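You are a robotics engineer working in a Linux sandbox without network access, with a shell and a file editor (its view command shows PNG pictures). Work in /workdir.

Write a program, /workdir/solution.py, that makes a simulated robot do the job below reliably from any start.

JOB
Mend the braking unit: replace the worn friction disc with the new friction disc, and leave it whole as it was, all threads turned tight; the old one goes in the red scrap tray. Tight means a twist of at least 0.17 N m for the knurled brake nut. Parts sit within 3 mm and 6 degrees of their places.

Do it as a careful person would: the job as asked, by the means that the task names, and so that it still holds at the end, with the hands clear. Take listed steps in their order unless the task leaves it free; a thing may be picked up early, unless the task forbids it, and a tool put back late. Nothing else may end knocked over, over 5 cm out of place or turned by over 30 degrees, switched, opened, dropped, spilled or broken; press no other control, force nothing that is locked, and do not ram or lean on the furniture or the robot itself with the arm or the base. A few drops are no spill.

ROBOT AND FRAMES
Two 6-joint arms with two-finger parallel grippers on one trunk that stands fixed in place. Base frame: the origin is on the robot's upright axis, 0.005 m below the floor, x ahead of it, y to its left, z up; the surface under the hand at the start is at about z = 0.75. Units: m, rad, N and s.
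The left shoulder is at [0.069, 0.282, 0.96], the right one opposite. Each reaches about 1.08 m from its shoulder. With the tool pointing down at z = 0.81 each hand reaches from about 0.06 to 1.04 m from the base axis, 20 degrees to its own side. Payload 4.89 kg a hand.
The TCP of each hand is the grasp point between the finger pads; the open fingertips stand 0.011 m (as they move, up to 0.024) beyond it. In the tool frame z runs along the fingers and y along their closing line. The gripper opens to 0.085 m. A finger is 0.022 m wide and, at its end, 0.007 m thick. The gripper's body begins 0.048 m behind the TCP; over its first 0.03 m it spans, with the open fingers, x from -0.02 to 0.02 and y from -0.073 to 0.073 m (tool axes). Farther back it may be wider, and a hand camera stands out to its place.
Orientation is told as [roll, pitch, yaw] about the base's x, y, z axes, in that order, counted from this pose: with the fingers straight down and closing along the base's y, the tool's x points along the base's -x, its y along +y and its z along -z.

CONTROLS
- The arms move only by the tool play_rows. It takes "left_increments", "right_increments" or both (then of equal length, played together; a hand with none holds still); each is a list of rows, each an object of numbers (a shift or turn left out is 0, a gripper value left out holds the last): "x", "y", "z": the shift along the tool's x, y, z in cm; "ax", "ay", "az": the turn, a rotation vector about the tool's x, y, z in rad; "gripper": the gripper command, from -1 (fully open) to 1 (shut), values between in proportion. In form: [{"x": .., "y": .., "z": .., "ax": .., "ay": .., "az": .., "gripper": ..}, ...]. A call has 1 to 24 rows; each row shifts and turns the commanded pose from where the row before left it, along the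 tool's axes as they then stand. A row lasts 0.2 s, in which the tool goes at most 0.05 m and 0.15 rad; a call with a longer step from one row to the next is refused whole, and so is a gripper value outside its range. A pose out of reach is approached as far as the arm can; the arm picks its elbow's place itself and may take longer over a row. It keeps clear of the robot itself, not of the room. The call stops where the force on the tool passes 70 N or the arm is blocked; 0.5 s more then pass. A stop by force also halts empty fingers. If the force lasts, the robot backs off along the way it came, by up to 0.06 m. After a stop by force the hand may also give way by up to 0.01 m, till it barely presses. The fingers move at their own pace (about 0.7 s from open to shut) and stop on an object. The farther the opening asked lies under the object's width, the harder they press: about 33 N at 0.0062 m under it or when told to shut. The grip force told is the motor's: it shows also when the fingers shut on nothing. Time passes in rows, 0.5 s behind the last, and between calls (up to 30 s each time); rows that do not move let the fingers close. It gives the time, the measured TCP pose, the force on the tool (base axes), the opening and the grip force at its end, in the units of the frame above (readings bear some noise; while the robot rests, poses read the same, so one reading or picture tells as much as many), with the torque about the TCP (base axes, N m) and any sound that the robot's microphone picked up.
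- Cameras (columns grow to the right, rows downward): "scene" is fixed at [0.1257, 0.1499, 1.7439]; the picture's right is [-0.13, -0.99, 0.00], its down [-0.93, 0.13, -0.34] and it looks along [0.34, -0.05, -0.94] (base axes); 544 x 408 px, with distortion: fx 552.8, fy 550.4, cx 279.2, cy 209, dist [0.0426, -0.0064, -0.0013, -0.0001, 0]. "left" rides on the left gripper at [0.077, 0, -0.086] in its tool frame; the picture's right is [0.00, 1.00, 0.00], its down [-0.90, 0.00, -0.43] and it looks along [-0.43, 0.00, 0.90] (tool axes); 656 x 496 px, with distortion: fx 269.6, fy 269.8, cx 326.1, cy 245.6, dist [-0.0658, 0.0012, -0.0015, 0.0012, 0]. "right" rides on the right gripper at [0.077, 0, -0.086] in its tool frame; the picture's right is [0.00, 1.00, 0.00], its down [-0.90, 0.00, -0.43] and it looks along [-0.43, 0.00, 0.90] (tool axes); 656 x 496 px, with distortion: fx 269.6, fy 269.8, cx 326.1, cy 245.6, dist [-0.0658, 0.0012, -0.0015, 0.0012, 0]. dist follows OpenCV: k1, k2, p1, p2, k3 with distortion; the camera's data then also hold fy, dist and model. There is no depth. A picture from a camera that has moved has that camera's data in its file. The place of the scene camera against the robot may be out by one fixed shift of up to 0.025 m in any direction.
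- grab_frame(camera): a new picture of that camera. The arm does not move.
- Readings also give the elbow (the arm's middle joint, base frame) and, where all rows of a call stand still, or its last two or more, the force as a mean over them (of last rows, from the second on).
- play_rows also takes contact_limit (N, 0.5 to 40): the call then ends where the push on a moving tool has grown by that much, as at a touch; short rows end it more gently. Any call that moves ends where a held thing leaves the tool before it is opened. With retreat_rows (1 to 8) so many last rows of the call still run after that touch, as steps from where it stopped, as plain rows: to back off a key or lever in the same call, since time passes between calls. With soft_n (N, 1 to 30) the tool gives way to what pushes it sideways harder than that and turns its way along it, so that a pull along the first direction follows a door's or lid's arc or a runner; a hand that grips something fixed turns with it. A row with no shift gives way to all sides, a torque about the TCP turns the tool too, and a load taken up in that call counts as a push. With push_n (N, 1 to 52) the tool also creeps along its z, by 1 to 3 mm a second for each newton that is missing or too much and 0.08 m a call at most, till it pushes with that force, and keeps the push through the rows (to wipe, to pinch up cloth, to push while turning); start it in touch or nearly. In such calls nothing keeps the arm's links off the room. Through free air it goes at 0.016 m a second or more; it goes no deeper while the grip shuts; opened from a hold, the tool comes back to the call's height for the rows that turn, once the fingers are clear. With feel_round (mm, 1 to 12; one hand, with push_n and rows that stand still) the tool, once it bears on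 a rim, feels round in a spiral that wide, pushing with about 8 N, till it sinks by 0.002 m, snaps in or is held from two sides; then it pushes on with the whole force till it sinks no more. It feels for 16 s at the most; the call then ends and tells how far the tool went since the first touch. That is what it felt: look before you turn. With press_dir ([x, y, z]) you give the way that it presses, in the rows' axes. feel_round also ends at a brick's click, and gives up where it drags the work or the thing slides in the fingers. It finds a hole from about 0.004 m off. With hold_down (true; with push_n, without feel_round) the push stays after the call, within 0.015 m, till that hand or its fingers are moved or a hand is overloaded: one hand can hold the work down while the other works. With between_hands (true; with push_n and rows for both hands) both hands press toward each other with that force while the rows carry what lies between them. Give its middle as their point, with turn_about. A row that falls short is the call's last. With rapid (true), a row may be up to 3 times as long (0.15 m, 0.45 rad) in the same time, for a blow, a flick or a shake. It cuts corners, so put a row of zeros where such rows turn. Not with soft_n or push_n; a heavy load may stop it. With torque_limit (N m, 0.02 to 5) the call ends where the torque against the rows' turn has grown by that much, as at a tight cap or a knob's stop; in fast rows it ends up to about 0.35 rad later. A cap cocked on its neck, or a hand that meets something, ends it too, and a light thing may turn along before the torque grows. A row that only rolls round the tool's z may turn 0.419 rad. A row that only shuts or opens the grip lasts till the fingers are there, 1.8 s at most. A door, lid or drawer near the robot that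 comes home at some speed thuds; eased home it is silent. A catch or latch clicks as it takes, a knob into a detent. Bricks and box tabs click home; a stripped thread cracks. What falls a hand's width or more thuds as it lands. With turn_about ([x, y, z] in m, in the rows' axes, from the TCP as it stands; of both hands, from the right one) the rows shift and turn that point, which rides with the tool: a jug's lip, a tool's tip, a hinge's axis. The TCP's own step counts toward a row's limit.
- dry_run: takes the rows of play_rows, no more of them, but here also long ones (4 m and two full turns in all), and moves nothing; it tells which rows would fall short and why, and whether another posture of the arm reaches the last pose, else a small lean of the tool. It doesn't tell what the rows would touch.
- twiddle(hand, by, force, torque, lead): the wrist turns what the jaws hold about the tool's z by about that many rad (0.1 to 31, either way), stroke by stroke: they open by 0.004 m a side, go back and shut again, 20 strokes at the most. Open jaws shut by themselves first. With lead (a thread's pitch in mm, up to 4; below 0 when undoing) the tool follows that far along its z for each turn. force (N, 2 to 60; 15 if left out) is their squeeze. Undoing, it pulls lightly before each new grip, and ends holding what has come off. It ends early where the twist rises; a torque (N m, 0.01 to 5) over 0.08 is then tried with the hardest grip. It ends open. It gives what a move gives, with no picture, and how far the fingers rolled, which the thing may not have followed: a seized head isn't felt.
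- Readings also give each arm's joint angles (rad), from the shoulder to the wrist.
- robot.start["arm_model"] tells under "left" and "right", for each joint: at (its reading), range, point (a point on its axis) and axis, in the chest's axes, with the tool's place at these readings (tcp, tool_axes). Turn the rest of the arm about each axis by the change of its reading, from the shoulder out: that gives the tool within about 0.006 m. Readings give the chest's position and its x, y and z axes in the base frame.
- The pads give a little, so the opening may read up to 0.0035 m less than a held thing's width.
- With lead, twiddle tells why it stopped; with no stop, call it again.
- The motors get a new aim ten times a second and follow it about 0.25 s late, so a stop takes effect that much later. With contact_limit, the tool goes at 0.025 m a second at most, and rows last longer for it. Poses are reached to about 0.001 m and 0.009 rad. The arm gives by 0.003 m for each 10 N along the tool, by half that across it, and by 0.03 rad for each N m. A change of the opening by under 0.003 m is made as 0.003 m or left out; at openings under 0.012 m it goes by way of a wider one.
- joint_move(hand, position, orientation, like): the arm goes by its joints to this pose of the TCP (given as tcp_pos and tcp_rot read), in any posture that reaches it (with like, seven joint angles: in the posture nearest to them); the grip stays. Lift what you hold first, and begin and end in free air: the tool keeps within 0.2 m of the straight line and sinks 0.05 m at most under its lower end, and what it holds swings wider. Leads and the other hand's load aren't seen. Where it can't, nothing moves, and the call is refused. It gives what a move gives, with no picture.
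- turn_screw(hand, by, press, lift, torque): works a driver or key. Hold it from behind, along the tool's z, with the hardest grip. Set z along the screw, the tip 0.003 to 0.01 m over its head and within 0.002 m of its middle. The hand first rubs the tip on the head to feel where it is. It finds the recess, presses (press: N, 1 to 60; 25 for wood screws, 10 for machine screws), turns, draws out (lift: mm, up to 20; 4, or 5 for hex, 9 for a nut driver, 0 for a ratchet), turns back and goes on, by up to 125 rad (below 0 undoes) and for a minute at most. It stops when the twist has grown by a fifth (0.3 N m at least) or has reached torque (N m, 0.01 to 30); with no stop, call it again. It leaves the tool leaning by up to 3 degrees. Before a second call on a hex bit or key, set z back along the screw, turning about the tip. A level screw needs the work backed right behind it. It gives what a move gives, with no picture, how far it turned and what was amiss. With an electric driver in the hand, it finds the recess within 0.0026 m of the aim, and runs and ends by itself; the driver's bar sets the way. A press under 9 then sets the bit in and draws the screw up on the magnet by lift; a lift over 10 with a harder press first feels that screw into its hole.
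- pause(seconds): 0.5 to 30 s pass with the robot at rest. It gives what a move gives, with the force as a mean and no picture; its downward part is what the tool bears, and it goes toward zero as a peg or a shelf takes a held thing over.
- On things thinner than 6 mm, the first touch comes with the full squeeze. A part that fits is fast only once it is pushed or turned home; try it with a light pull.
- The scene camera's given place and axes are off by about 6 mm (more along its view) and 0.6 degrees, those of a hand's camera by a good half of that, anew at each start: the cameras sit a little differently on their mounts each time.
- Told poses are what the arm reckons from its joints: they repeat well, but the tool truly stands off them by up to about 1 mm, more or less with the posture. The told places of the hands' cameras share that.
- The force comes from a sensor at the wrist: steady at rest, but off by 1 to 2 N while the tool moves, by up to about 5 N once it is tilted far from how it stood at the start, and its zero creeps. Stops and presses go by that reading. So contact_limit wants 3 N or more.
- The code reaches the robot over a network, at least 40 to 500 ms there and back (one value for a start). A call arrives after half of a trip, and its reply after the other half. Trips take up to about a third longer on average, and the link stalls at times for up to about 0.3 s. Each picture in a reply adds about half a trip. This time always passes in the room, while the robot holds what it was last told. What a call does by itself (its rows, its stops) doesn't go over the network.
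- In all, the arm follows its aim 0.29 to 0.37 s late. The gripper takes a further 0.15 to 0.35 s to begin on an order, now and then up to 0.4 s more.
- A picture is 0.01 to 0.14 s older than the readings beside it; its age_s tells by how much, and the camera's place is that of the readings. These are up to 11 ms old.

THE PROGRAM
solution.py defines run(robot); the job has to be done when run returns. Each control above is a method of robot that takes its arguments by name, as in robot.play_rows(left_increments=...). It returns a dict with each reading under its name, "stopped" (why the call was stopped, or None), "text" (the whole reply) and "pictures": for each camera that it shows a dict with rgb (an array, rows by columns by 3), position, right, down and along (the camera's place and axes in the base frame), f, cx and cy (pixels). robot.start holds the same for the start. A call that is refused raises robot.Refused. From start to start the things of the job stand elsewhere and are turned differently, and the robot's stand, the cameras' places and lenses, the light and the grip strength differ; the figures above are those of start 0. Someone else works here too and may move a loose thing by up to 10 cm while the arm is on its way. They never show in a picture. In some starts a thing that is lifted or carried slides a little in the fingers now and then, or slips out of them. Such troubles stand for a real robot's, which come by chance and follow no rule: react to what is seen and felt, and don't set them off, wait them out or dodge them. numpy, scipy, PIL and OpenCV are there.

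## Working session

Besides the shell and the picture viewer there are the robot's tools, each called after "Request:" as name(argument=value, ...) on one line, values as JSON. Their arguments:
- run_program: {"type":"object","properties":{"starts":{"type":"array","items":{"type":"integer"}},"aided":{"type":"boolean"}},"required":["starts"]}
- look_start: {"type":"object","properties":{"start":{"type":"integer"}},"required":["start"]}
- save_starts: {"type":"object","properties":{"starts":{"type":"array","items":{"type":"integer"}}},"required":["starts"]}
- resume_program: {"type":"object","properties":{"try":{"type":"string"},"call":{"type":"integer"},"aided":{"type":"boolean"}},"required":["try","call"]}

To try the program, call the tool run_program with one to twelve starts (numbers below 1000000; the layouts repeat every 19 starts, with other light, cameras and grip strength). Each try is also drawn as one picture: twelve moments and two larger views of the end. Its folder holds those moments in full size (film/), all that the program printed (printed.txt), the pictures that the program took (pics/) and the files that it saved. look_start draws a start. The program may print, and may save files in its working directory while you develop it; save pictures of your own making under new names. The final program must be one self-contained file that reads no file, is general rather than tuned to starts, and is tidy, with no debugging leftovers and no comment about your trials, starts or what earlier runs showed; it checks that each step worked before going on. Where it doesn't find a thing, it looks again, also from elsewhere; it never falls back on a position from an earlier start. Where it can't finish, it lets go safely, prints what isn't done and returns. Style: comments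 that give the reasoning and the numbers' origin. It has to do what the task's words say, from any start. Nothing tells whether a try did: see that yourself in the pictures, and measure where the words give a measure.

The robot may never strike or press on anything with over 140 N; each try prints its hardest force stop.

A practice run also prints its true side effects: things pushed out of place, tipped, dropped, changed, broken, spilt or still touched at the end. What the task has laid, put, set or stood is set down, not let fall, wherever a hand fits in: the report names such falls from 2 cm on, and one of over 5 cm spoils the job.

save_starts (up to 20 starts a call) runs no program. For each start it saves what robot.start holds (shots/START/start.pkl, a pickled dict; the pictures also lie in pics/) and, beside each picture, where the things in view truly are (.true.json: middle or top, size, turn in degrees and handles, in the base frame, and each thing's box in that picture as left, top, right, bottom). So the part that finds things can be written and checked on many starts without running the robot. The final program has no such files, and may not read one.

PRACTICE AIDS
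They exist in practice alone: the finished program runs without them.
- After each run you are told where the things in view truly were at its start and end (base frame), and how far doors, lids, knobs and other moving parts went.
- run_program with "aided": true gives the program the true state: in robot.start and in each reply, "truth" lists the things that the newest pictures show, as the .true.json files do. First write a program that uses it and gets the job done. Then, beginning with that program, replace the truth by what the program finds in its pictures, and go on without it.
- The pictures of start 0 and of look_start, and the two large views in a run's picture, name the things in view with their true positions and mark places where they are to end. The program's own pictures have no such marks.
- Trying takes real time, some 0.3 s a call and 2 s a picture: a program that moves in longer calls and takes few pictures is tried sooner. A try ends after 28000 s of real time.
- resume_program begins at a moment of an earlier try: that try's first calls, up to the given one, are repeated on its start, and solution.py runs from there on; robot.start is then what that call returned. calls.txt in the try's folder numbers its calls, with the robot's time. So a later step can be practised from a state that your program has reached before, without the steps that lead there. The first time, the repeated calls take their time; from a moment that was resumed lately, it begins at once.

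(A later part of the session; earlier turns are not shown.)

View /workdir/tmp/sc0.png

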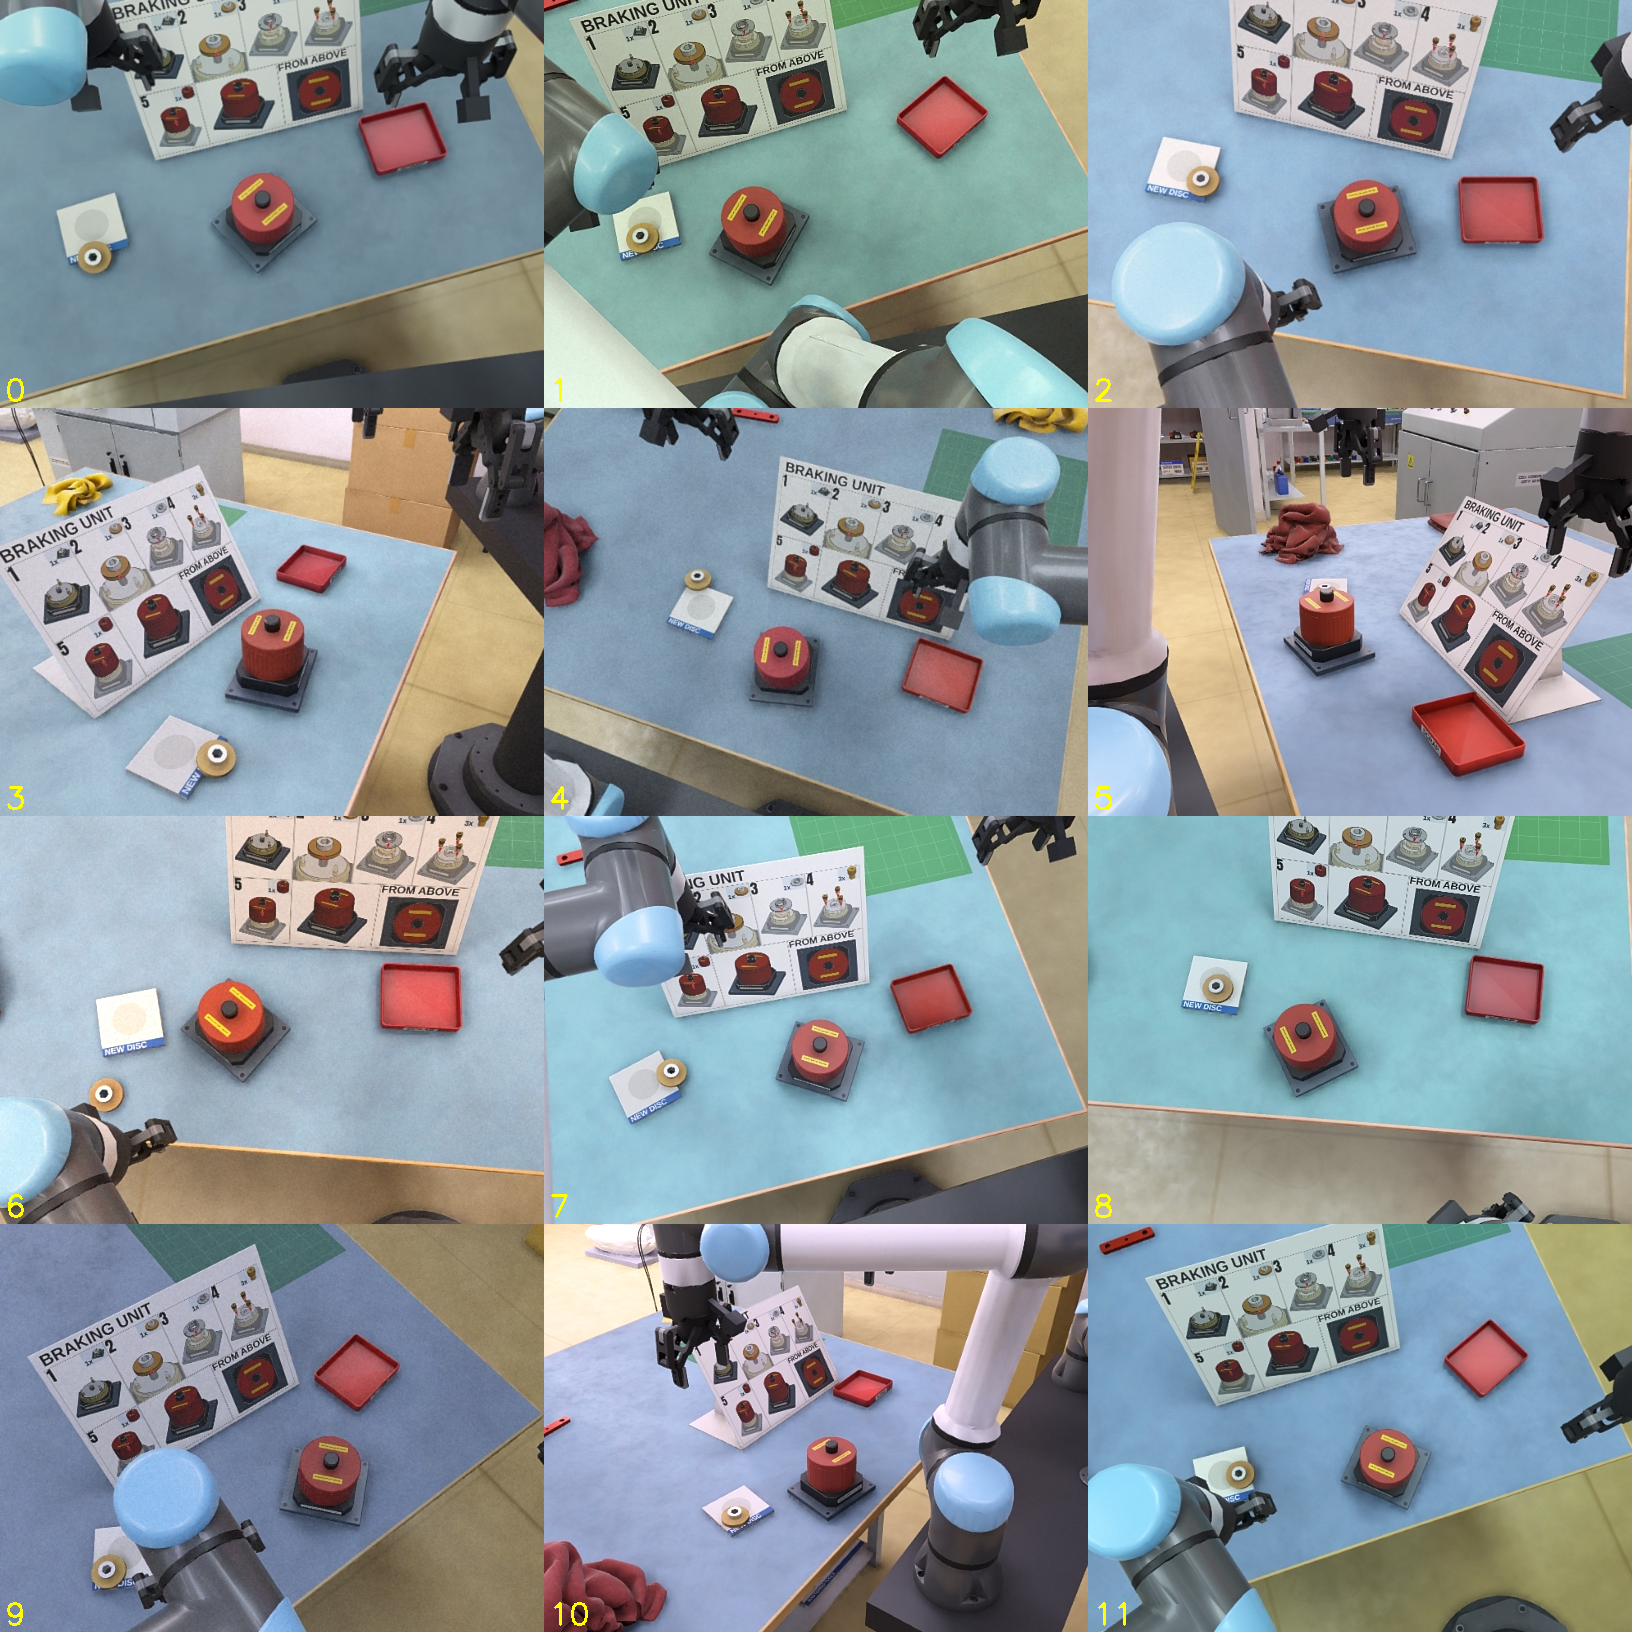

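View /workdir/tmp/sc1.png

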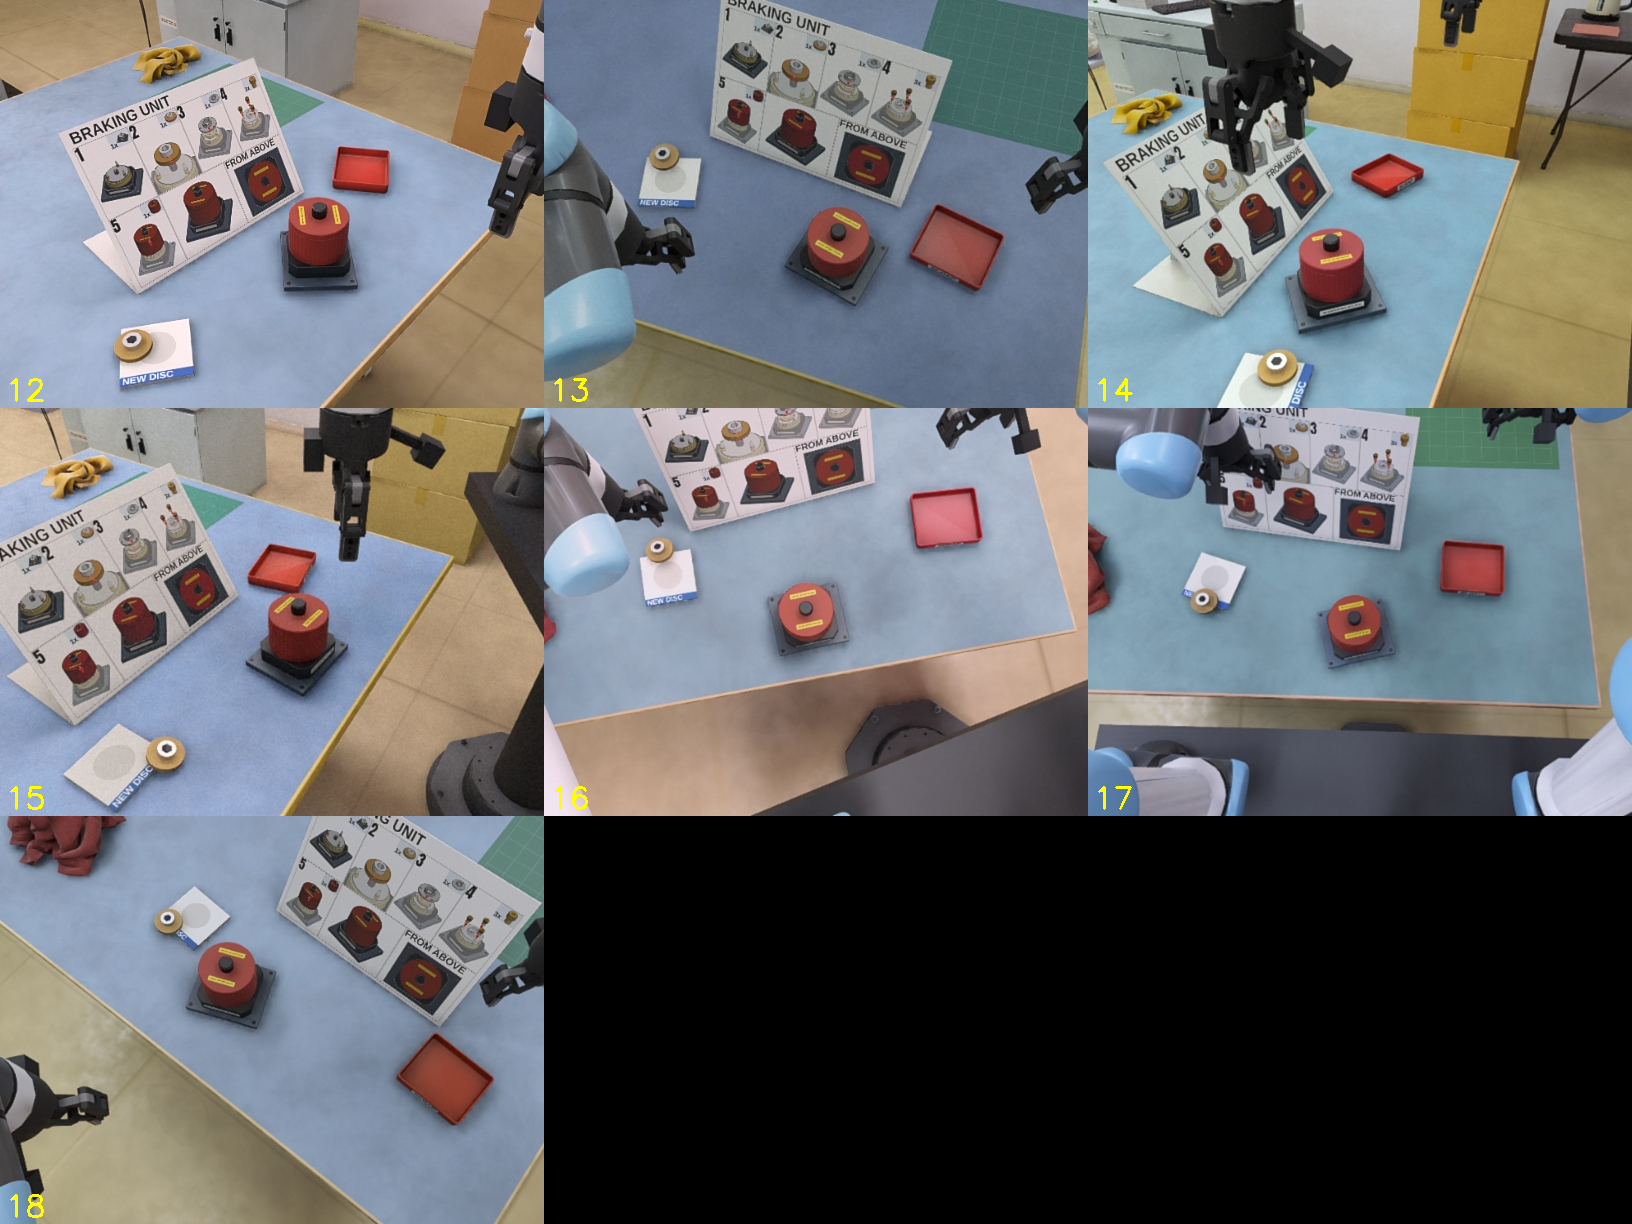

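```bash
cd /workdir; cat > tmp/m2.py <<'E'
import cv2,numpy as np,json,pickle
for i in range(19):
    s=pickle.load(open(f'shots/{i}/start.pkl','rb'))
    print(i,s['left_tcp_pos'],s['left_tcp_rot'],s['left_joint angles'],'|',s['right_tcp_pos'],s['right_tcp_rot'],s['right_joint angles'],s['chest position'],s['chest axes'][0])
    for c in ['scene','left','right']:
        p=s['pictures'][c]; print('     ',c,p['rgb'].shape,p['position'],p['along'],p['f'],p.get('fy'),p['cx'],p['cy'],p.get('dist'),p.get('model'))
    print('      ',s['arm_model']['left']['point'][0])
E
python3 tmp/m2.py
```

```text
0 [0.5421, 0.3164, 1.1205] [0.0, 0.0, 0.002] [-0.063, -0.038, 0.0, 1.667, 1.627, 1.571, -0.063] | [0.4684, -0.0747, 1.1379] [0.0, -0.002, 0.0] [0.449, 0.059, 0.0, 1.522, 1.583, 1.571, 0.449] [0.0001, 0.0, 0.9601] [1.0, 0.0, 0.0]
      scene (408, 544, 3) [0.1257 0.1499 1.7439] [ 0.3395 -0.0457 -0.9395] 552.8 550.4 279.2 209.0 [ 0.0426 -0.0064 -0.0013 -0.0001  0.    ] radial
      left (496, 656, 3) [0.4663 0.3169 1.2056] [ 4.286e-01 -3.000e-04 -9.035e-01] 269.6 269.8 326.1 245.6 [-0.0658  0.0012 -0.0015  0.0012  0.    ] radial
      right (496, 656, 3) [ 0.3922 -0.0757  1.2247] [ 4.305e-01 -5.000e-04 -9.026e-01] 269.6 269.8 326.1 245.6 [-0.0658  0.0012 -0.0015  0.0012  0.    ] radial
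       [0.06, 0.42, 0.0]
1 [0.4025, 0.5183, 1.0559] [0.0, 0.0, 0.0] [-0.667, -0.38, 0.0, 2.098, 1.717, 1.571, -0.667] | [0.473, 0.0288, 1.1276] [0.0, 0.0, 0.0] [0.606, 0.246, 0.0, 1.332, 1.576, 1.571, 0.606] [0.0, 0.0001, 0.9601] [1.0, 0.0, 0.0]
      scene (408, 544, 3) [0.0643 0.2959 1.7321] [ 0.3425 -0.0748 -0.9366] 552.8 550.4 279.2 209.0 [ 0.0426 -0.0064 -0.0013 -0.0001  0.    ] radial
      left (496, 656, 3) [0.3265 0.5189 1.1411] [ 4.297e-01 -3.000e-04 -9.029e-01] 269.6 269.8 326.1 245.6 [-0.0658  0.0012 -0.0015  0.0012  0.    ] radial
      right (496, 656, 3) [0.3971 0.0279 1.2147] [ 4.282e-01 -6.000e-04 -9.037e-01] 269.6 269.8 326.1 245.6 [-0.0658  0.0012 -0.0015  0.0012  0.    ] radial
       [0.06, 0.42, 0.0]
2 [0.524, 0.2842, 1.0808] [0.0, 0.0, 0.0] [0.003, -0.052, 0.0, 1.782, 1.728, 1.571, 0.003] | [0.5879, -0.1842, 1.0802] [0.002, -0.002, -0.001] [0.185, 0.175, 0.0, 1.541, 1.717, 1.569, 0.187] [-0.0, 0.0, 0.96] [1.0, -0.0002, 0.0]
      scene (408, 544, 3) [0.4147 0.2104 1.724 ] [ 0.2874 -0.1277 -0.9493] 552.8 550.4 279.2 209.0 [ 0.0426 -0.0064 -0.0013 -0.0001  0.    ] radial
      left (496, 656, 3) [0.4483 0.2851 1.1661] [ 4.304e-01 -9.000e-04 -9.027e-01] 269.6 269.8 326.1 245.6 [-0.0658  0.0012 -0.0015  0.0012  0.    ] radial
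      right (496, 656, 3) [ 0.5116 -0.1854  1.1669] [ 0.4319  0.0015 -0.9019] 269.6 269.8 326.1 245.6 [-0.0658  0.0012 -0.0015  0.0012  0.    ] radial
       [0.06, 0.42, 0.0]
3 [0.504, 0.2446, 1.1306] [0.0, 0.0, 0.001] [0.093, -0.079, 0.0, 1.677, 1.599, 1.571, 0.094] | [0.5449, -0.1326, 1.095] [0.0, 0.0, 0.0] [0.295, 0.136, 0.0, 1.548, 1.684, 1.571, 0.295] [-0.0002, 0.0, 0.96] [1.0, 0.0002, 0.0]
      scene (408, 544, 3) [0.7687 0.7418 1.3955] [-0.0689 -0.7744 -0.6289] 470.5 468.5 279.2 209.0 [ 0.0426 -0.0064 -0.0013 -0.0001  0.    ] radial
      left (496, 656, 3) [0.4281 0.245  1.216 ] [ 0.4306  0.0012 -0.9026] 269.6 269.8 326.1 245.6 [-0.0658  0.0012 -0.0015  0.0012  0.    ] radial
      right (496, 656, 3) [ 0.4685 -0.1337  1.1818] [ 0.4313  0.0012 -0.9022] 269.6 269.8 326.1 245.6 [-0.0658  0.0012 -0.0015  0.0012  0.    ] radial
       [0.06, 0.42, 0.0]
4 [0.6405, 0.3098, 1.1312] [0.0, 0.0, 0.0] [-0.042, 0.197, 0.0, 1.382, 1.581, 1.571, -0.042] | [0.5421, -0.1429, 1.0753] [0.0, 0.0, 0.002] [0.278, 0.126, 0.0, 1.611, 1.735, 1.571, 0.278] [-0.0001, 0.0, 0.9599] [1.0, 0.0, 0.0]
      scene (408, 544, 3) [ 0.1702 -0.0877  1.7458] [ 0.3866  0.1463 -0.9106] 487.4 485.3 279.2 209.0 [ 0.0426 -0.0064 -0.0013 -0.0001  0.    ] radial
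      left (496, 656, 3) [0.5644 0.3103 1.2164] [ 0.4303 -0.001  -0.9027] 269.6 269.8 326.1 245.6 [-0.0658  0.0012 -0.0015  0.0012  0.    ] radial
      right (496, 656, 3) [ 0.466  -0.1441  1.1623] [ 4.296e-01  1.000e-04 -9.030e-01] 269.6 269.8 326.1 245.6 [-0.0658  0.0012 -0.0015  0.0012  0.    ] radial
       [0.06, 0.42, 0.0]
5 [0.5917, 0.1365, 1.0624] [0.0, 0.0, 0.0] [0.265, 0.241, 0.0, 1.504, 1.745, 1.571, 0.265] | [0.6465, -0.3531, 1.0374] [0.0, 0.0, 0.0] [-0.115, 0.223, 0.0, 1.592, 1.815, 1.571, -0.115] [-0.0001, 0.0001, 0.9599] [1.0, 0.0002, 0.0]
      scene (408, 544, 3) [ 0.1241 -0.7045  1.2618] [ 0.4574  0.7611 -0.4598] 474.6 472.6 279.2 209.0 [ 0.0426 -0.0064 -0.0013 -0.0001  0.    ] radial
      left (496, 656, 3) [0.5161 0.1375 1.1481] [ 0.4307  0.0012 -0.9024] 269.6 269.8 326.1 245.6 [-0.0658  0.0012 -0.0015  0.0012  0.    ] radial
      right (496, 656, 3) [ 0.5704 -0.3537  1.1242] [ 0.4305  0.0019 -0.9026] 269.6 269.8 326.1 245.6 [-0.0658  0.0012 -0.0015  0.0012  0.    ] radial
       [0.06, 0.42, 0.0]
6 [0.5688, 0.3521, 1.0258] [0.0, 0.0, -0.002] [-0.133, 0.049, 0.0, 1.824, 1.873, 1.571, -0.133] | [0.5596, -0.2154, 1.0762] [0.002, -0.002, -0.001] [0.138, 0.086, 0.0, 1.653, 1.74, 1.569, 0.138] [-0.0001, -0.0001, 0.9599] [1.0, -0.0005, 0.0]
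      scene (408, 544, 3) [0.4648 0.1966 1.7151] [ 0.2381 -0.1215 -0.9636] 552.8 550.4 279.2 209.0 [ 0.0426 -0.0064 -0.0013 -0.0001  0.    ] radial
      left (496, 656, 3) [0.4929 0.3531 1.1113] [ 0.4303 -0.0016 -0.9027] 269.6 269.8 326.1 245.6 [-0.0658  0.0012 -0.0015  0.0012  0.    ] radial
      right (496, 656, 3) [ 0.4835 -0.2165  1.1627] [ 4.316e-01  7.000e-04 -9.021e-01] 269.6 269.8 326.1 245.6 [-0.0658  0.0012 -0.0015  0.0012  0.    ] radial
       [0.06, 0.42, 0.0]
7 [0.6012, 0.268, 1.1061] [0.0, 0.0, 0.0] [0.033, 0.131, 0.0, 1.525, 1.656, 1.571, 0.033] | [0.6342, -0.2556, 1.0821] [0.002, 0.0, -0.002] [0.052, 0.222, 0.0, 1.48, 1.7, 1.569, 0.054] [-0.0001, -0.0002, 0.9602] [1.0, -0.0003, 0.0]
      scene (408, 544, 3) [0.2221 0.171  1.7706] [ 0.3048 -0.0907 -0.9481] 504.8 502.6 279.2 209.0 [ 0.0426 -0.0064 -0.0013 -0.0001  0.    ] radial
      left (496, 656, 3) [0.5253 0.2686 1.1915] [ 0.4289 -0.0014 -0.9034] 269.6 269.8 326.1 245.6 [-0.0658  0.0012 -0.0015  0.0012  0.    ] radial
      right (496, 656, 3) [ 0.5581 -0.2566  1.1687] [ 4.293e-01 -2.000e-04 -9.032e-01] 269.6 269.8 326.1 245.6 [-0.0658  0.0012 -0.0015  0.0012  0.    ] radial
       [0.06, 0.42, 0.0]
8 [0.5156, 0.2202, 1.1089] [0.0, 0.0, 0.0] [0.14, -0.028, 0.0, 1.684, 1.658, 1.571, 0.141] | [0.5223, -0.2029, 1.092] [0.0, 0.0, 0.0] [0.175, 0.01, 0.0, 1.691, 1.7, 1.571, 0.173] [-0.0001, 0.0001, 0.9599] [1.0, -0.0004, 0.0]
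      scene (408, 544, 3) [0.6269 0.2649 1.7904] [ 0.2107 -0.1868 -0.9595] 552.8 550.4 279.2 209.0 [ 0.0426 -0.0064 -0.0013 -0.0001  0.    ] radial
      left (496, 656, 3) [0.4399 0.2206 1.1944] [ 4.290e-01  6.000e-04 -9.033e-01] 269.6 269.8 326.1 245.6 [-0.0658  0.0012 -0.0015  0.0012  0.    ] radial
      right (496, 656, 3) [ 0.4463 -0.204   1.1789] [ 0.4286  0.0011 -0.9035] 269.6 269.8 326.1 245.6 [-0.0658  0.0012 -0.0015  0.0012  0.    ] radial
       [0.06, 0.42, 0.0]
9 [0.5925, 0.3434, 1.0634] [0.0, 0.0, 0.0] [-0.11, 0.087, 0.0, 1.684, 1.772, 1.571, -0.108] | [0.5319, -0.1777, 1.0481] [0.0, 0.0, 0.002] [0.218, 0.077, 0.0, 1.735, 1.813, 1.571, 0.218] [0.0, 0.0002, 0.96] [1.0, 0.0, 0.0]
      scene (408, 544, 3) [0.4286 0.3264 1.7452] [ 0.3949 -0.2023 -0.8962] 552.8 550.4 279.2 209.0 [ 0.0426 -0.0064 -0.0013 -0.0001  0.    ] radial
      left (496, 656, 3) [0.5167 0.3441 1.1486] [ 4.296e-01  1.000e-04 -9.031e-01] 269.6 269.8 326.1 245.6 [-0.0658  0.0012 -0.0015  0.0012  0.    ] radial
      right (496, 656, 3) [ 0.4558 -0.179   1.1349] [ 0.4292  0.0014 -0.9032] 269.6 269.8 326.1 245.6 [-0.0658  0.0012 -0.0015  0.0012  0.    ] radial
       [0.06, 0.42, 0.0]
10 [0.4913, 0.5425, 1.1356] [0.0, 0.0, 0.0] [-0.581, -0.152, 0.0, 1.728, 1.576, 1.571, -0.581] | [0.4741, 0.0001, 1.1398] [0.0, 0.0, 0.0] [0.564, 0.194, 0.0, 1.365, 1.559, 1.571, 0.564] [0.0002, 0.0, 0.9599] [1.0, 0.0, 0.0]
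      scene (408, 544, 3) [-0.1203  1.0716  1.5726] [ 0.4667 -0.6818 -0.5633] 552.8 550.4 279.2 209.0 [ 0.0426 -0.0064 -0.0013 -0.0001  0.    ] radial
      left (496, 656, 3) [0.4155 0.5432 1.2211] [ 4.310e-01  8.000e-04 -9.023e-01] 269.6 269.8 326.1 245.6 [-0.0658  0.0012 -0.0015  0.0012  0.    ] radial
      right (496, 656, 3) [ 3.9810e-01 -9.0000e-04  1.2269e+00] [ 0.4315  0.0016 -0.9021] 269.6 269.8 326.1 245.6 [-0.0658  0.0012 -0.0015  0.0012  0.    ] radial
       [0.06, 0.42, 0.0]
11 [0.6377, 0.3965, 1.0565] [-0.002, 0.0, 0.0] [-0.194, 0.185, 0.0, 1.588, 1.775, 1.569, -0.194] | [0.5482, -0.1175, 1.1034] [0.0, 0.0, 0.0] [0.319, 0.161, 0.0, 1.496, 1.656, 1.571, 0.321] [-0.0, -0.0, 0.9602] [1.0, 0.0, 0.0]
      scene (408, 544, 3) [0.5206 0.2476 1.7428] [ 0.2301 -0.1112 -0.9668] 478.8 476.8 279.2 209.0 [ 0.0426 -0.0064 -0.0013 -0.0001  0.    ] radial
      left (496, 656, 3) [0.562  0.3971 1.1418] [ 0.4296 -0.002  -0.903 ] 269.6 269.8 326.1 245.6 [-0.0658  0.0012 -0.0015  0.0012  0.    ] radial
      right (496, 656, 3) [ 0.4722 -0.118   1.1904] [ 0.4291 -0.0018 -0.9032] 269.6 269.8 326.1 245.6 [-0.0658  0.0012 -0.0015  0.0012  0.    ] radial
       [0.06, 0.42, 0.0]
12 [0.5101, 0.2336, 1.0994] [0.0, 0.0, 0.002] [0.113, -0.049, 0.0, 1.73, 1.679, 1.571, 0.115] | [0.5242, -0.1989, 1.1207] [0.0, -0.002, 0.0] [0.182, 0.012, 0.0, 1.616, 1.628, 1.571, 0.182] [-0.0, 0.0, 0.96] [1.0, 0.0, 0.0]
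      scene (408, 544, 3) [0.4021 0.7438 1.4816] [ 0.5033 -0.5982 -0.6235] 552.8 550.4 279.2 209.0 [ 0.0426 -0.0064 -0.0013 -0.0001  0.    ] radial
      left (496, 656, 3) [0.4345 0.2342 1.185 ] [ 4.301e-01  9.000e-04 -9.027e-01] 269.6 269.8 326.1 245.6 [-0.0658  0.0012 -0.0015  0.0012  0.    ] radial
      right (496, 656, 3) [ 0.4481 -0.2     1.2075] [ 0.432   0.0019 -0.9019] 269.6 269.8 326.1 245.6 [-0.0658  0.0012 -0.0015  0.0012  0.    ] radial
       [0.06, 0.42, 0.0]
13 [0.5869, 0.3574, 1.0998] [-0.001, 0.0, 0.0] [-0.138, 0.056, 0.0, 1.625, 1.681, 1.569, -0.138] | [0.5363, -0.1633, 1.124] [0.0, 0.002, -0.002] [0.244, 0.077, 0.0, 1.538, 1.614, 1.571, 0.246] [-0.0001, 0.0001, 0.9601] [1.0, 0.0, 0.0]
      scene (408, 544, 3) [0.3292 0.2074 1.7274] [ 0.4065 -0.1132 -0.9066] 552.8 550.4 279.2 209.0 [ 0.0426 -0.0064 -0.0013 -0.0001  0.    ] radial
      left (496, 656, 3) [0.5108 0.358  1.1852] [ 4.314e-01 -5.000e-04 -9.021e-01] 269.6 269.8 326.1 245.6 [-0.0658  0.0012 -0.0015  0.0012  0.    ] radial
      right (496, 656, 3) [ 0.4606 -0.1643  1.2109] [ 4.299e-01 -3.000e-04 -9.028e-01] 269.6 269.8 326.1 245.6 [-0.0658  0.0012 -0.0015  0.0012  0.    ] radial
       [0.06, 0.42, 0.0]
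14 [0.6178, 0.3205, 1.1205] [0.002, -0.002, 0.0] [-0.061, 0.138, 0.0, 1.48, 1.62, 1.573, -0.061] | [0.5485, -0.1166, 1.1468] [0.0, 0.0, 0.0] [0.321, 0.159, 0.0, 1.388, 1.548, 1.571, 0.321] [0.0, 0.0002, 0.96] [1.0, -0.0001, 0.0]
      scene (408, 544, 3) [0.3053 0.6899 1.3791] [ 0.3723 -0.7274 -0.5765] 470.6 468.6 279.2 209.0 [ 0.0426 -0.0064 -0.0013 -0.0001  0.    ] radial
      left (496, 656, 3) [0.5416 0.3209 1.2057] [ 4.316e-01  8.000e-04 -9.021e-01] 269.6 269.8 326.1 245.6 [-0.0658  0.0012 -0.0015  0.0012  0.    ] radial
      right (496, 656, 3) [ 0.4721 -0.1173  1.2338] [ 0.43    0.     -0.9029] 269.6 269.8 326.1 245.6 [-0.0658  0.0012 -0.0015  0.0012  0.    ] radial
       [0.06, 0.42, 0.0]
15 [0.5911, 0.2507, 1.0959] [0.0, 0.0, 0.0] [0.066, 0.12, 0.0, 1.562, 1.684, 1.571, 0.066] | [0.5771, -0.1589, 1.0511] [0.0, -0.002, 0.002] [0.234, 0.19, 0.0, 1.597, 1.789, 1.571, 0.234] [0.0, -0.0001, 0.96] [1.0, 0.0, 0.0]
      scene (408, 544, 3) [0.6663 0.7778 1.4465] [ 0.0166 -0.7596 -0.6502] 504.7 502.6 279.2 209.0 [ 0.0426 -0.0064 -0.0013 -0.0001  0.    ] radial
      left (496, 656, 3) [0.5151 0.2514 1.1814] [ 0.4312  0.0024 -0.9023] 269.6 269.8 326.1 245.6 [-0.0658  0.0012 -0.0015  0.0012  0.    ] radial
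      right (496, 656, 3) [ 0.5008 -0.16    1.1379] [ 0.432   0.003  -0.9019] 269.6 269.8 326.1 245.6 [-0.0658  0.0012 -0.0015  0.0012  0.    ] radial
       [0.06, 0.42, 0.0]
16 [0.654, 0.3736, 1.1034] [0.0, 0.002, 0.0] [-0.15, 0.213, 0.0, 1.435, 1.646, 1.571, -0.15] | [0.6147, -0.1733, 1.0861] [0.0, 0.0, -0.002] [0.195, 0.244, 0.0, 1.44, 1.684, 1.571, 0.197] [0.0, 0.0001, 0.9601] [1.0, -0.0003, 0.0]
      scene (408, 544, 3) [0.32   0.1852 1.82  ] [ 0.1694 -0.0653 -0.9834] 503.4 501.3 279.2 209.0 [ 0.0426 -0.0064 -0.0013 -0.0001  0.    ] radial
      left (496, 656, 3) [0.5784 0.3743 1.1889] [ 4.300e-01  5.000e-04 -9.028e-01] 269.6 269.8 326.1 245.6 [-0.0658  0.0012 -0.0015  0.0012  0.    ] radial
      right (496, 656, 3) [ 0.5388 -0.1741  1.1732] [ 4.311e-01  9.000e-04 -9.023e-01] 269.6 269.8 326.1 245.6 [-0.0658  0.0012 -0.0015  0.0012  0.    ] radial
       [0.06, 0.42, 0.0]
17 [0.5474, 0.2473, 1.0631] [-0.002, 0.0, 0.001] [0.077, 0.037, 0.0, 1.738, 1.777, 1.569, 0.079] | [0.6687, -0.2245, 1.059] [-0.002, -0.002, -0.002] [0.099, 0.33, 0.0, 1.398, 1.728, 1.573, 0.101] [-0.0001, -0.0, 0.96] [1.0, 0.0001, 0.0]
      scene (408, 544, 3) [0.1308 0.031  1.7635] [ 0.2903  0.0087 -0.9569] 457.0 455.0 279.2 209.0 [ 0.0426 -0.0064 -0.0013 -0.0001  0.    ] radial
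      left (496, 656, 3) [0.4718 0.2482 1.1485] [ 4.315e-01 -2.000e-04 -9.021e-01] 269.6 269.8 326.1 245.6 [-0.0658  0.0012 -0.0015  0.0012  0.    ] radial
      right (496, 656, 3) [ 0.5925 -0.2254  1.1459] [ 4.321e-01 -9.000e-04 -9.019e-01] 269.6 269.8 326.1 245.6 [-0.0658  0.0012 -0.0015  0.0012  0.    ] radial
       [0.06, 0.42, 0.0]
18 [0.6116, 0.4068, 1.0792] [0.0, -0.002, 0.0] [-0.222, 0.112, 0.0, 1.614, 1.73, 1.571, -0.222] | [0.6663, -0.2428, 1.038] [0.003, 0.0, 0.0] [0.07, 0.319, 0.0, 1.464, 1.785, 1.567, 0.068] [0.0001, 0.0001, 0.9599] [1.0, -0.0001, 0.0]
      scene (408, 544, 3) [0.4429 0.1597 1.7589] [ 0.3363 -0.0767 -0.9386] 528.5 526.2 279.2 209.0 [ 0.0426 -0.0064 -0.0013 -0.0001  0.    ] radial
      left (496, 656, 3) [0.5357 0.4074 1.1646] [ 0.431  -0.0019 -0.9024] 269.6 269.8 326.1 245.6 [-0.0658  0.0012 -0.0015  0.0012  0.    ] radial
      right (496, 656, 3) [ 0.5901 -0.2442  1.1248] [ 0.4303  0.0019 -0.9026] 269.6 269.8 326.1 245.6 [-0.0658  0.0012 -0.0015  0.0012  0.    ] radial
       [0.06, 0.42, 0.0]
```

```bash
cd /workdir; mkdir -p dev; cat > dev/lib0.py <<'E'
import numpy as np, cv2, json, pickle
from scipy.spatial.transform import Rotation as Rot
R0=np.diag([-1.,1.,-1.])
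def rpy(r=0,p=0,y=0): return Rot.from_euler('xyz',[r,p,y]).as_matrix()@R0
class Arm:
    def __init__(s,robot,side):
        s.r=robot; s.side=side; s.take(robot.start); s.n=0
    def take(s,d):
        s.d=d
        s.p=np.array(d[s.side+'_tcp_pos']); s.R=rpy(*d[s.side+'_tcp_rot'])
        s.F=np.array(d[s.side+'_ft_force']); s.T=np.array(d[s.side+'_torque']); s.gap=d[s.side+'_finger_gap']
        return d
    def say(s,t=''):
        d=s.d
        print(t,'t',d['clock'],'p',s.p,'rot',d[s.side+'_tcp_rot'],'F',s.F,'T',s.T,'gap',s.gap,'gf',d[s.side+'_grasp_force'],'stop',d['stopped'])
    def play(s,rows,**k):
        return s.take(s.r.play_rows(**{s.side+'_increments':rows},**k))
    def rows(s,p,R,step=0.04,rstep=0.13):
        p=np.array(p,float); rv=Rot.from_matrix(s.R.T@R).as_rotvec()
        n=int(max(1,np.ceil(np.linalg.norm(p-s.p)/step),np.ceil(np.linalg.norm(rv)/rstep)))
        out=[];Rc=s.R
        for i in range(n):
            d=Rc.T@(p-s.p)/n*100
            out.append(dict(x=d[0],y=d[1],z=d[2],ax=rv[0]/n,ay=rv[1]/n,az=rv[2]/n))
            Rc=Rc@Rot.from_rotvec(rv/n).as_matrix()
        return [{k:float(v) for k,v in r.items()} for r in out]
    def go(s,p,R=None,step=0.04,**k):
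        rows=s.rows(p,s.R if R is None else R,step)
        for i in range(0,len(rows),24):
            d=s.play(rows[i:i+24],**k)
            if d['stopped']: break
        return d
    def grip(s,w):
        return s.play([dict(gripper=float(np.clip(1-2*w/0.085,-1,1)))])
    def snap(s,name):
        d=s.r.grab_frame(camera=s.side)
        pickle.dump(dict(pic=d['pictures'][s.side],truth=d.get('truth'),p=s.p,R=s.R,gap=s.gap),open(f'{name}.pkl','wb'))
        return d
def thing(d,n): return [t for t in d['truth'] if t['name']==n and 'centre' in t][0]
E
cat > dev/e1.py <<'E'
def run(robot):
    L=Arm(robot,'left')
    print(type(robot.start['truth']), robot.start['truth'])
    u=thing(robot.start,'braking unit'); c=np.array(u['centre']); tz=u['foot_top_z'][0]
    lf=np.array(thing(robot.start,'brake leaflet')['centre'])
    for i,dy in enumerate([0.1,-0.1]):
        d=L.go([lf[0]-0.105-dy*0.14,lf[1]+dy,1.0],rpy(0,-0.55,0.14)); L.say('leaf')
        if i==0: print(d['text']); print(d.keys(), d['pictures'].keys())
        d=L.snap(f'leaf{i}')
        if i==0: print(d['text']); print(d.keys())
    L.go([c[0],c[1],1.02],rpy()); L.say('over')
    L.go([c[0],c[1],0.93],rpy()); L.say('over')
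    L.snap('cover')
    L.grip(0.045); L.say('open')
    L.go([c[0],c[1],tz+0.135+0.006],rpy()); L.say('down')
    L.snap('knob')
    L.grip(0.0); L.say('shut')
    L.go([c[0],c[1],tz+0.16],rpy(),step=0.005); L.say('up')
    L.go([c[0],c[1],tz+0.24],rpy()); L.say('up')
    L.take(robot.pause(seconds=1)); L.say('pause')
    L.go([c[0]-0.08,c[1]+0.18,tz+0.24],rpy()); L.say('side')
    L.go([c[0]-0.08,c[1]+0.18,tz+0.115],rpy()); L.say('side')
    L.go([c[0]-0.08,c[1]+0.18,tz+0.09],rpy(),step=0.002,contact_limit=4); L.say('set'); print(L.d['text'])
    L.grip(0.085)
    L.go(L.p+[0,0,0.08])
    L.go([c[0],c[1],tz+0.16],rpy()); d=L.snap('in0'); print(d['truth'])
    L.go([c[0],c[1],tz+0.125],rpy()); d=L.snap('in1')
    L.go([c[0]+0.06,c[1],tz+0.135],rpy(0,0.3,0)); d=L.snap('in2')
    L.go([c[0]-0.05,c[1],tz+0.135],rpy(0,-0.0,0))
    L.go([c[0]-0.07,c[1],tz+0.10],rpy(0,-0.6,0)); d=L.snap('in3')
    print(robot.grab_frame(camera='scene')['truth'])
E
cat dev/lib0.py dev/e1.py > solution.py
```

```text
(no output)
```

Request:
run_program(starts=[0], aided=true)

```text
start 0: the program ran to its end; ended at 35 s after 29 calls; force stops 0; side effects: none; picture: runs/002_start0/film.png
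truly, at the start (base frame, m): braking unit middle [0.454, 0.14, 0.795], turned -55.0 degrees; new friction disc middle [0.424, 0.449, 0.767], turned 122.0 degrees; red brake cover middle [0.454, 0.14, 0.839], turned -55.0 degrees; red scrap tray top [0.586, -0.145, 0.754], turned -82.0 degrees; brake leaflet middle [0.73, 0.137, 0.883], turned -82.0 degrees; spares board middle [0.483, 0.454, 0.754], turned -78.0 degrees; red scrap tray middle [0.586, -0.145, 0.763], turned -82.0 degrees
truly, at the end (base frame, m): braking unit middle [0.454, 0.14, 0.795], turned -55.0 degrees; new friction disc middle [0.424, 0.449, 0.767], turned 122.0 degrees; pressure plate middle [0.454, 0.14, 0.834], turned -55.0 degrees; knurled brake nut middle [0.485, 0.161, 0.844], turned -55.0 degrees; knurled brake nut middle [0.421, 0.156, 0.844], turned -55.0 degrees; knurled brake nut middle [0.457, 0.103, 0.844], turned -55.0 degrees; red brake cover middle [0.375, 0.32, 0.796], turned -56.0 degrees; worn friction disc middle [0.454, 0.14, 0.826], turned -55.0 degrees; red scrap tray top [0.586, -0.145, 0.754], turned -82.0 degrees; brake leaflet middle [0.73, 0.137, 0.883], turned -82.0 degrees; spares board middle [0.483, 0.454, 0.754], turned -78.0 degrees; red scrap tray middle [0.586, -0.145, 0.763], turned -82.0 degrees
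r', 'centre': [0.375, 0.32, 0.796], 'size': [0.105, 0.105, 0.092], 'yaw': -56.0, 'tilt': 0, 'foot_top_z': [0.75, 0.842]}, {'name': 'worn friction disc', 'centre': [0.454, 0.14, 0.826], 'size': [0.058, 0.058, 0.02], 'yaw': -55.0, 'tilt': 0, 'foot_top_z': [0.816, 0.836]}, {'name': 'red scrap tray', 'top': [0.586, -0.145, 0.754], 'size': [0.128, 0.108], 'yaw': -82.0}, {'name': 'brake leaflet', 'centre': [0.73, 0.137, 0.883], 'size': [0.42, 0.193, 0.265], 'yaw': -82.0, 'tilt': 0, 'foot_top_z': [0.75, 1.015]}, {'name': 'red scrap tray', 'centre': [0.586, -0.145, 0.763], 'size': [0.14, 0.12, 0.025], 'yaw': -82.0, 'tilt': 0, 'foot_top_z': [0.75, 0.775]}, {'name': 'spares board', 'centre': [0.483, 0.454, 0.754], 'size': [0.11, 0.11, 0.008], 'yaw': -78.0, 'tilt': 0, 'foot_top_z': [0.75, 0.758]}]
[{'name': 'braking unit', 'centre': [0.454, 0.14, 0.795], 'size': [0.15, 0.13, 0.09], 'yaw': -55.0, 'tilt': 0, 'foot_top_z': [0.75, 0.84]}, {'name': 'new friction disc', 'centre': [0.424, 0.449, 0.767], 'size': [0.058, 0.058, 0.02], 'yaw': 122.0, 'tilt': 16, 'foot_top_z': [0.748, 0.787]}, {'name': 'pressure plate', 'centre': [0.454, 0.14, 0.834], 'size': [0.086, 0.086, 0.018], 'yaw': -55.0, 'tilt': 0, 'foot_top_z': [0.825, 0.843]}, {'name': 'knurled brake nut', 'centre': [0.485, 0.161, 0.844], 'size': [0.02, 0.02, 0.026], 'yaw': -55.0, 'tilt': 0, 'foot_top_z': [0.831, 0.857]}, {'name': 'knurled brake nut', 'centre': [0.421, 0.156, 0.844], 'size': [0.02, 0.02, 0.026], 'yaw': -55.0, 'tilt': 0, 'foot_top_z': [0.831, 0.857]}, {'name': 'knurled brake nut', 'centre': [0.457, 0.103, 0.844], 'size': [0.02, 0.02, 0.026], 'yaw': -55.0, 'tilt': 0, 'foot_top_z': [0.831, 0.857]}, {'name': 'red brake cover', 'centre': [0.375, 0.32, 0.796], 'size': [0.105, 0.105, 0.092], 'yaw': -56.0, 'tilt': 0, 'foot_top_z':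 [0.75, 0.842]}, {'name': 'worn friction disc', 'centre': [0.454, 0.14, 0.826], 'size': [0.058, 0.058, 0.02], 'yaw': -55.0, 'tilt': 0, 'foot_top_z': [0.816, 0.836]}, {'name': 'red scrap tray', 'top': [0.586, -0.145, 0.754], 'size': [0.128, 0.108], 'yaw': -82.0}, {'name': 'brake leaflet', 'centre': [0.73, 0.137, 0.883], 'size': [0.42, 0.193, 0.265], 'yaw': -82.0, 'tilt': 0, 'foot_top_z': [0.75, 1.015]}, {'name': 'spares board', 'centre': [0.483, 0.454, 0.754], 'size': [0.11, 0.11, 0.008], 'yaw': -78.0, 'tilt': 0, 'foot_top_z': [0.75, 0.758]}, {'name': 'red scrap tray', 'centre': [0.586, -0.145, 0.763], 'size': [0.14, 0.12, 0.025], 'yaw': -82.0, 'tilt': 0, 'foot_top_z': [0.75, 0.775]}]
```

```bash
cd /workdir/runs/002_start0; ls -R; cut -c1-400 printed.txt; cat calls.txt | cut -c1-200
```

```text
.:
calls.txt
cover.pkl
film
film.png
in0.pkl
in1.pkl
in2.pkl
in3.pkl
knob.pkl
leaf0.pkl
leaf1.pkl
pics
printed.txt
solution.py

./film:
00_0s.png
01_6s.png
02_6s.png
03_13s.png
04_19s.png
05_19s.png
06_25s.png
07_25s.png
08_31s.png
09_35s.png
10_35s.png
11_35s.png

./pics:
000_left.json
000_left.png
000_right.json
000_right.png
000_scene.json
000_scene.png
002_left.json
002_left.png
004_left.json
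004_left.png
008_left.json
008_left.png
011_left.json
011_left.png
025_left.json
025_left.png
027_left.json
027_left.png
030_left.json
030_left.png
033_left.json
033_left.png
034_scene.json
034_scene.png
<class 'list'> [{'name': 'braking unit', 'centre': [0.454, 0.14, 0.795], 'size': [0.15, 0.13, 0.09], 'yaw': -55.0, 'tilt': 0, 'foot_top_z': [0.75, 0.84]}, {'name': 'new friction disc', 'centre': [0.424, 0.449, 0.767], 'size': [0.058, 0.058, 0.02], 'yaw': 122.0, 'tilt': 16, 'foot_top_z': [0.748, 0.787]}, {'name': 'red brake cover', 'centre': [0.454, 0.14, 0.839], 'size': [0.105, 0.105, 0.092], 'yaw
leaf t 1.7 p [0.611  0.2372 1.    ] rot [0.003, -0.546, 0.14] F [ 2.  -0.2  1.8] T [0.02 0.39 0.04] gap 0.0851 gf 0.1 stop None
clock: 1.7
left_tcp_pos: [0.611, 0.2372, 1.0]
left_tcp_rot: [0.003, -0.546, 0.14]
left_ft_force: [2.0, -0.2, 1.8]
left_torque: [0.02, 0.39, 0.04]
left_finger_gap: 0.0851
left_grasp_force: 0.1
left_joint angles: [0.154, 0.106, 0.0, 2.079, 2.712, 1.724, 0.251]
left_elbow: [0.1041, 0.406, 1.383]
right_tcp_pos: [0.4683, -0.0747, 1.1379]
right_tcp_rot: [0.0, -0.002, 0.0]
right_ft_force: [0.0, 0.2, 0.2]
right_torque: [-0.02, 0.01, 0.0]
right_finger_gap: 0.0851
right_grasp_force: 0.0
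right_joint angles: [0.449, 0.059, 0.0, 1.522, 1.583, 1.571, 0.449]
right_elbow: [0.0801, -0.4031, 1.3841]
left joints allow a turn about the tool's z of: [3.316, -2.793]
chest position: [0.0, 0.0, 0.9601]
chest axes: [[1.0, 0.0, 0.0], [0.0, 1.0, 0.0], [0.0, 0.0, 1.0]]
dict_keys(['stopped', 'text', 'clock', 'left_tcp_pos', 'left_tcp_rot', 'left_ft_force', 'left_torque', 'left_finger_gap', 'left_grasp_force', 'left_joint angles', 'left_elbow', 'right_tcp_pos', 'right_tcp_rot', 'right_ft_force', 'right_torque', 'right_finger_gap', 'right_grasp_force', 'right_joint angles', 'right_elbow', "left joints allow a turn about the tool's z of", 'chest position', 'chest ax
taken
dict_keys(['stopped', 'text', 'taken', 'truth', 'pictures'])
leaf t 3.9 p [0.6363 0.0517 1.0006] rot [-0.004, -0.551, 0.138] F [1.9 0.6 1. ] T [-0.06  0.32 -0.01] gap 0.0851 gf 0.0 stop None
over t 6.1 p [0.4536 0.1395 1.019 ] rot [-0.003, -0.004, 0.0] F [ 0.  -0.7 -0.4] T [ 0.1  -0.01  0.01] gap 0.0851 gf 0.1 stop None
over t 7.4 p [0.454  0.1411 0.9304] rot [0.0, 0.004, -0.002] F [0.3 1.  0.8] T [-0.14  0.05  0.02] gap 0.0851 gf 0.2 stop None
open t 9.2 p [0.454  0.1411 0.9305] rot [0.0, 0.002, -0.002] F [0.1 0.7 1. ] T [-0.09  0.02  0.02] gap 0.0452 gf 0.1 stop None
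down t 10.2 p [0.4542 0.1397 0.8914] rot [0.0, 0.002, -0.002] F [ 0.6 -0.5  0.4] T [0.07 0.07 0.  ] gap 0.0452 gf 0.0 stop None
shut t 12.5 p [0.4541 0.1402 0.8914] rot [0.002, 0.002, 0.0] F [-0.2  2.3  1.6] T [ 0.08  0.   -0.02] gap 0.0256 gf 32.7 stop None
up t 14.1 p [0.4539 0.1396 0.9097] rot [0.0, 0.002, 0.002] F [-0.2  0.1 -1.6] T [ 0.   -0.03 -0.02] gap 0.0256 gf 32.5 stop None
up t 15.5 p [0.4538 0.1399 0.9908] rot [0.0, 0.002, 0.002] F [-0.3  0.4 -1.3] T [-0.04 -0.06  0.  ] gap 0.0256 gf 32.3 stop None
pause t 17.1 p [0.4537 0.1399 0.9904] rot [0.0, 0.002, 0.002] F [-0.2  0.1 -1.5] T [-0.01 -0.05 -0.01] gap 0.0256 gf 32.6 stop None
side t 18.8 p [0.3734 0.3197 0.9891] rot [-0.002, -0.007, 0.002] F [ 0.1 -0.7 -0.3] T [0.1  0.02 0.01] gap 0.0256 gf 32.8 stop None
side t 20.4 p [0.3744 0.3208 0.8656] rot [0.007, -0.002, 0.002] F [-0.1 -0.9  0.2] T [ 0.12 -0.03  0.  ] gap 0.0256 gf 32.8 stop None
set t 23.3 p [0.3746 0.3198 0.8481] rot [0.0, 0.0, -0.005] F [ 0.7 -1.   0.4] T [0.15 0.05 0.  ] gap 0.0256 gf 32.9 stop stopped in row 11 (left hand): the force on the tool changed by as much as was asked; the commanded pose now lies on the row's line, as far along as the tool got
clock: 23.3
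left_tcp_pos: [0.3746, 0.3198, 0.8481]
left_tcp_rot: [0.0, 0.0, -0.005]
left_ft_force: [0.7, -1.0, 0.4]
left_torque: [0.15, 0.05, 0.0]
left_finger_gap: 0.0256
left_grasp_force: 32.9
left_joint angles: [-0.11, -0.147, 0.0, 2.55, 2.405, 1.571, -0.113]
left_elbow: [-0.0011, 0.4061, 1.3802]
right_tcp_pos: [0.4684, -0.0747, 1.1379]
right_tcp_rot: [0.0, -0.002, 0.0]
right_ft_force: [0.2, 0.2, 0.5]
right_torque: [-0.03, 0.02, -0.01]
right_finger_gap: 0.0851
right_grasp_force: 0.1
right_joint angles: [0.449, 0.059, 0.0, 1.522, 1.583, 1.571, 0.449]
right_elbow: [0.0801, -0.4031, 1.3841]
left joints allow a turn about the tool's z of: [2.793, -3.142]
chest position: [0.0001, 0.0, 0.9601]
chest axes: [[1.0, 0.0, 0.0], [0.0, 1.0, 0.0], [0.0, 0.0, 1.0]]
stopped in row 11 (left hand): the force on the tool changed by as much as was asked; the commanded pose now lies on the row's line, as far along as the tool got
[{'name': 'braking unit', 'centre': [0.454, 0.14, 0.795], 'size': [0.15, 0.13, 0.09], 'yaw': -55.0, 'tilt': 0, 'foot_top_z': [0.75, 0.84]}, {'name': 'new friction disc', 'centre': [0.424, 0.449, 0.767], 'size': [0.058, 0.058, 0.02], 'yaw': 122.0, 'tilt': 16, 'foot_top_z': [0.748, 0.787]}, {'name': 'pressure plate', 'centre': [0.454, 0.14, 0.834], 'size': [0.086, 0.086, 0.018], 'yaw': -55.0, 'tilt'
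[{'name': 'braking unit', 'centre': [0.454, 0.14, 0.795], 'size': [0.15, 0.13, 0.09], 'yaw': -55.0, 'tilt': 0, 'foot_top_z': [0.75, 0.84]}, {'name': 'new friction disc', 'centre': [0.424, 0.449, 0.767], 'size': [0.058, 0.058, 0.02], 'yaw': 122.0, 'tilt': 16, 'foot_top_z': [0.748, 0.787]}, {'name': 'pressure plate', 'centre': [0.454, 0.14, 0.834], 'size': [0.086, 0.086, 0.018], 'yaw': -55.0, 'tilt'
1 1.7 s play_rows
2 1.9 s grab_frame
3 3.9 s play_rows
4 4.0 s grab_frame
5 6.1 s play_rows
6 7.4 s play_rows
7 7.6 s grab_frame
8 9.2 s play_rows
9 10.2 s play_rows
10 10.3 s grab_frame
11 12.5 s play_rows
12 14.1 s play_rows
13 15.5 s play_rows
14 17.1 s pause
15 18.8 s play_rows
16 20.4 s play_rows
17 23.3 s play_rows
18 25.2 s play_rows
19 26.4 s play_rows
20 28.2 s play_rows
21 28.3 s grab_frame
22 29.3 s play_rows
23 29.5 s grab_frame
24 30.9 s play_rows
25 31.0 s grab_frame
26 32.5 s play_rows
27 34.3 s play_rows
28 34.5 s grab_frame
29 34.7 s grab_frame
```

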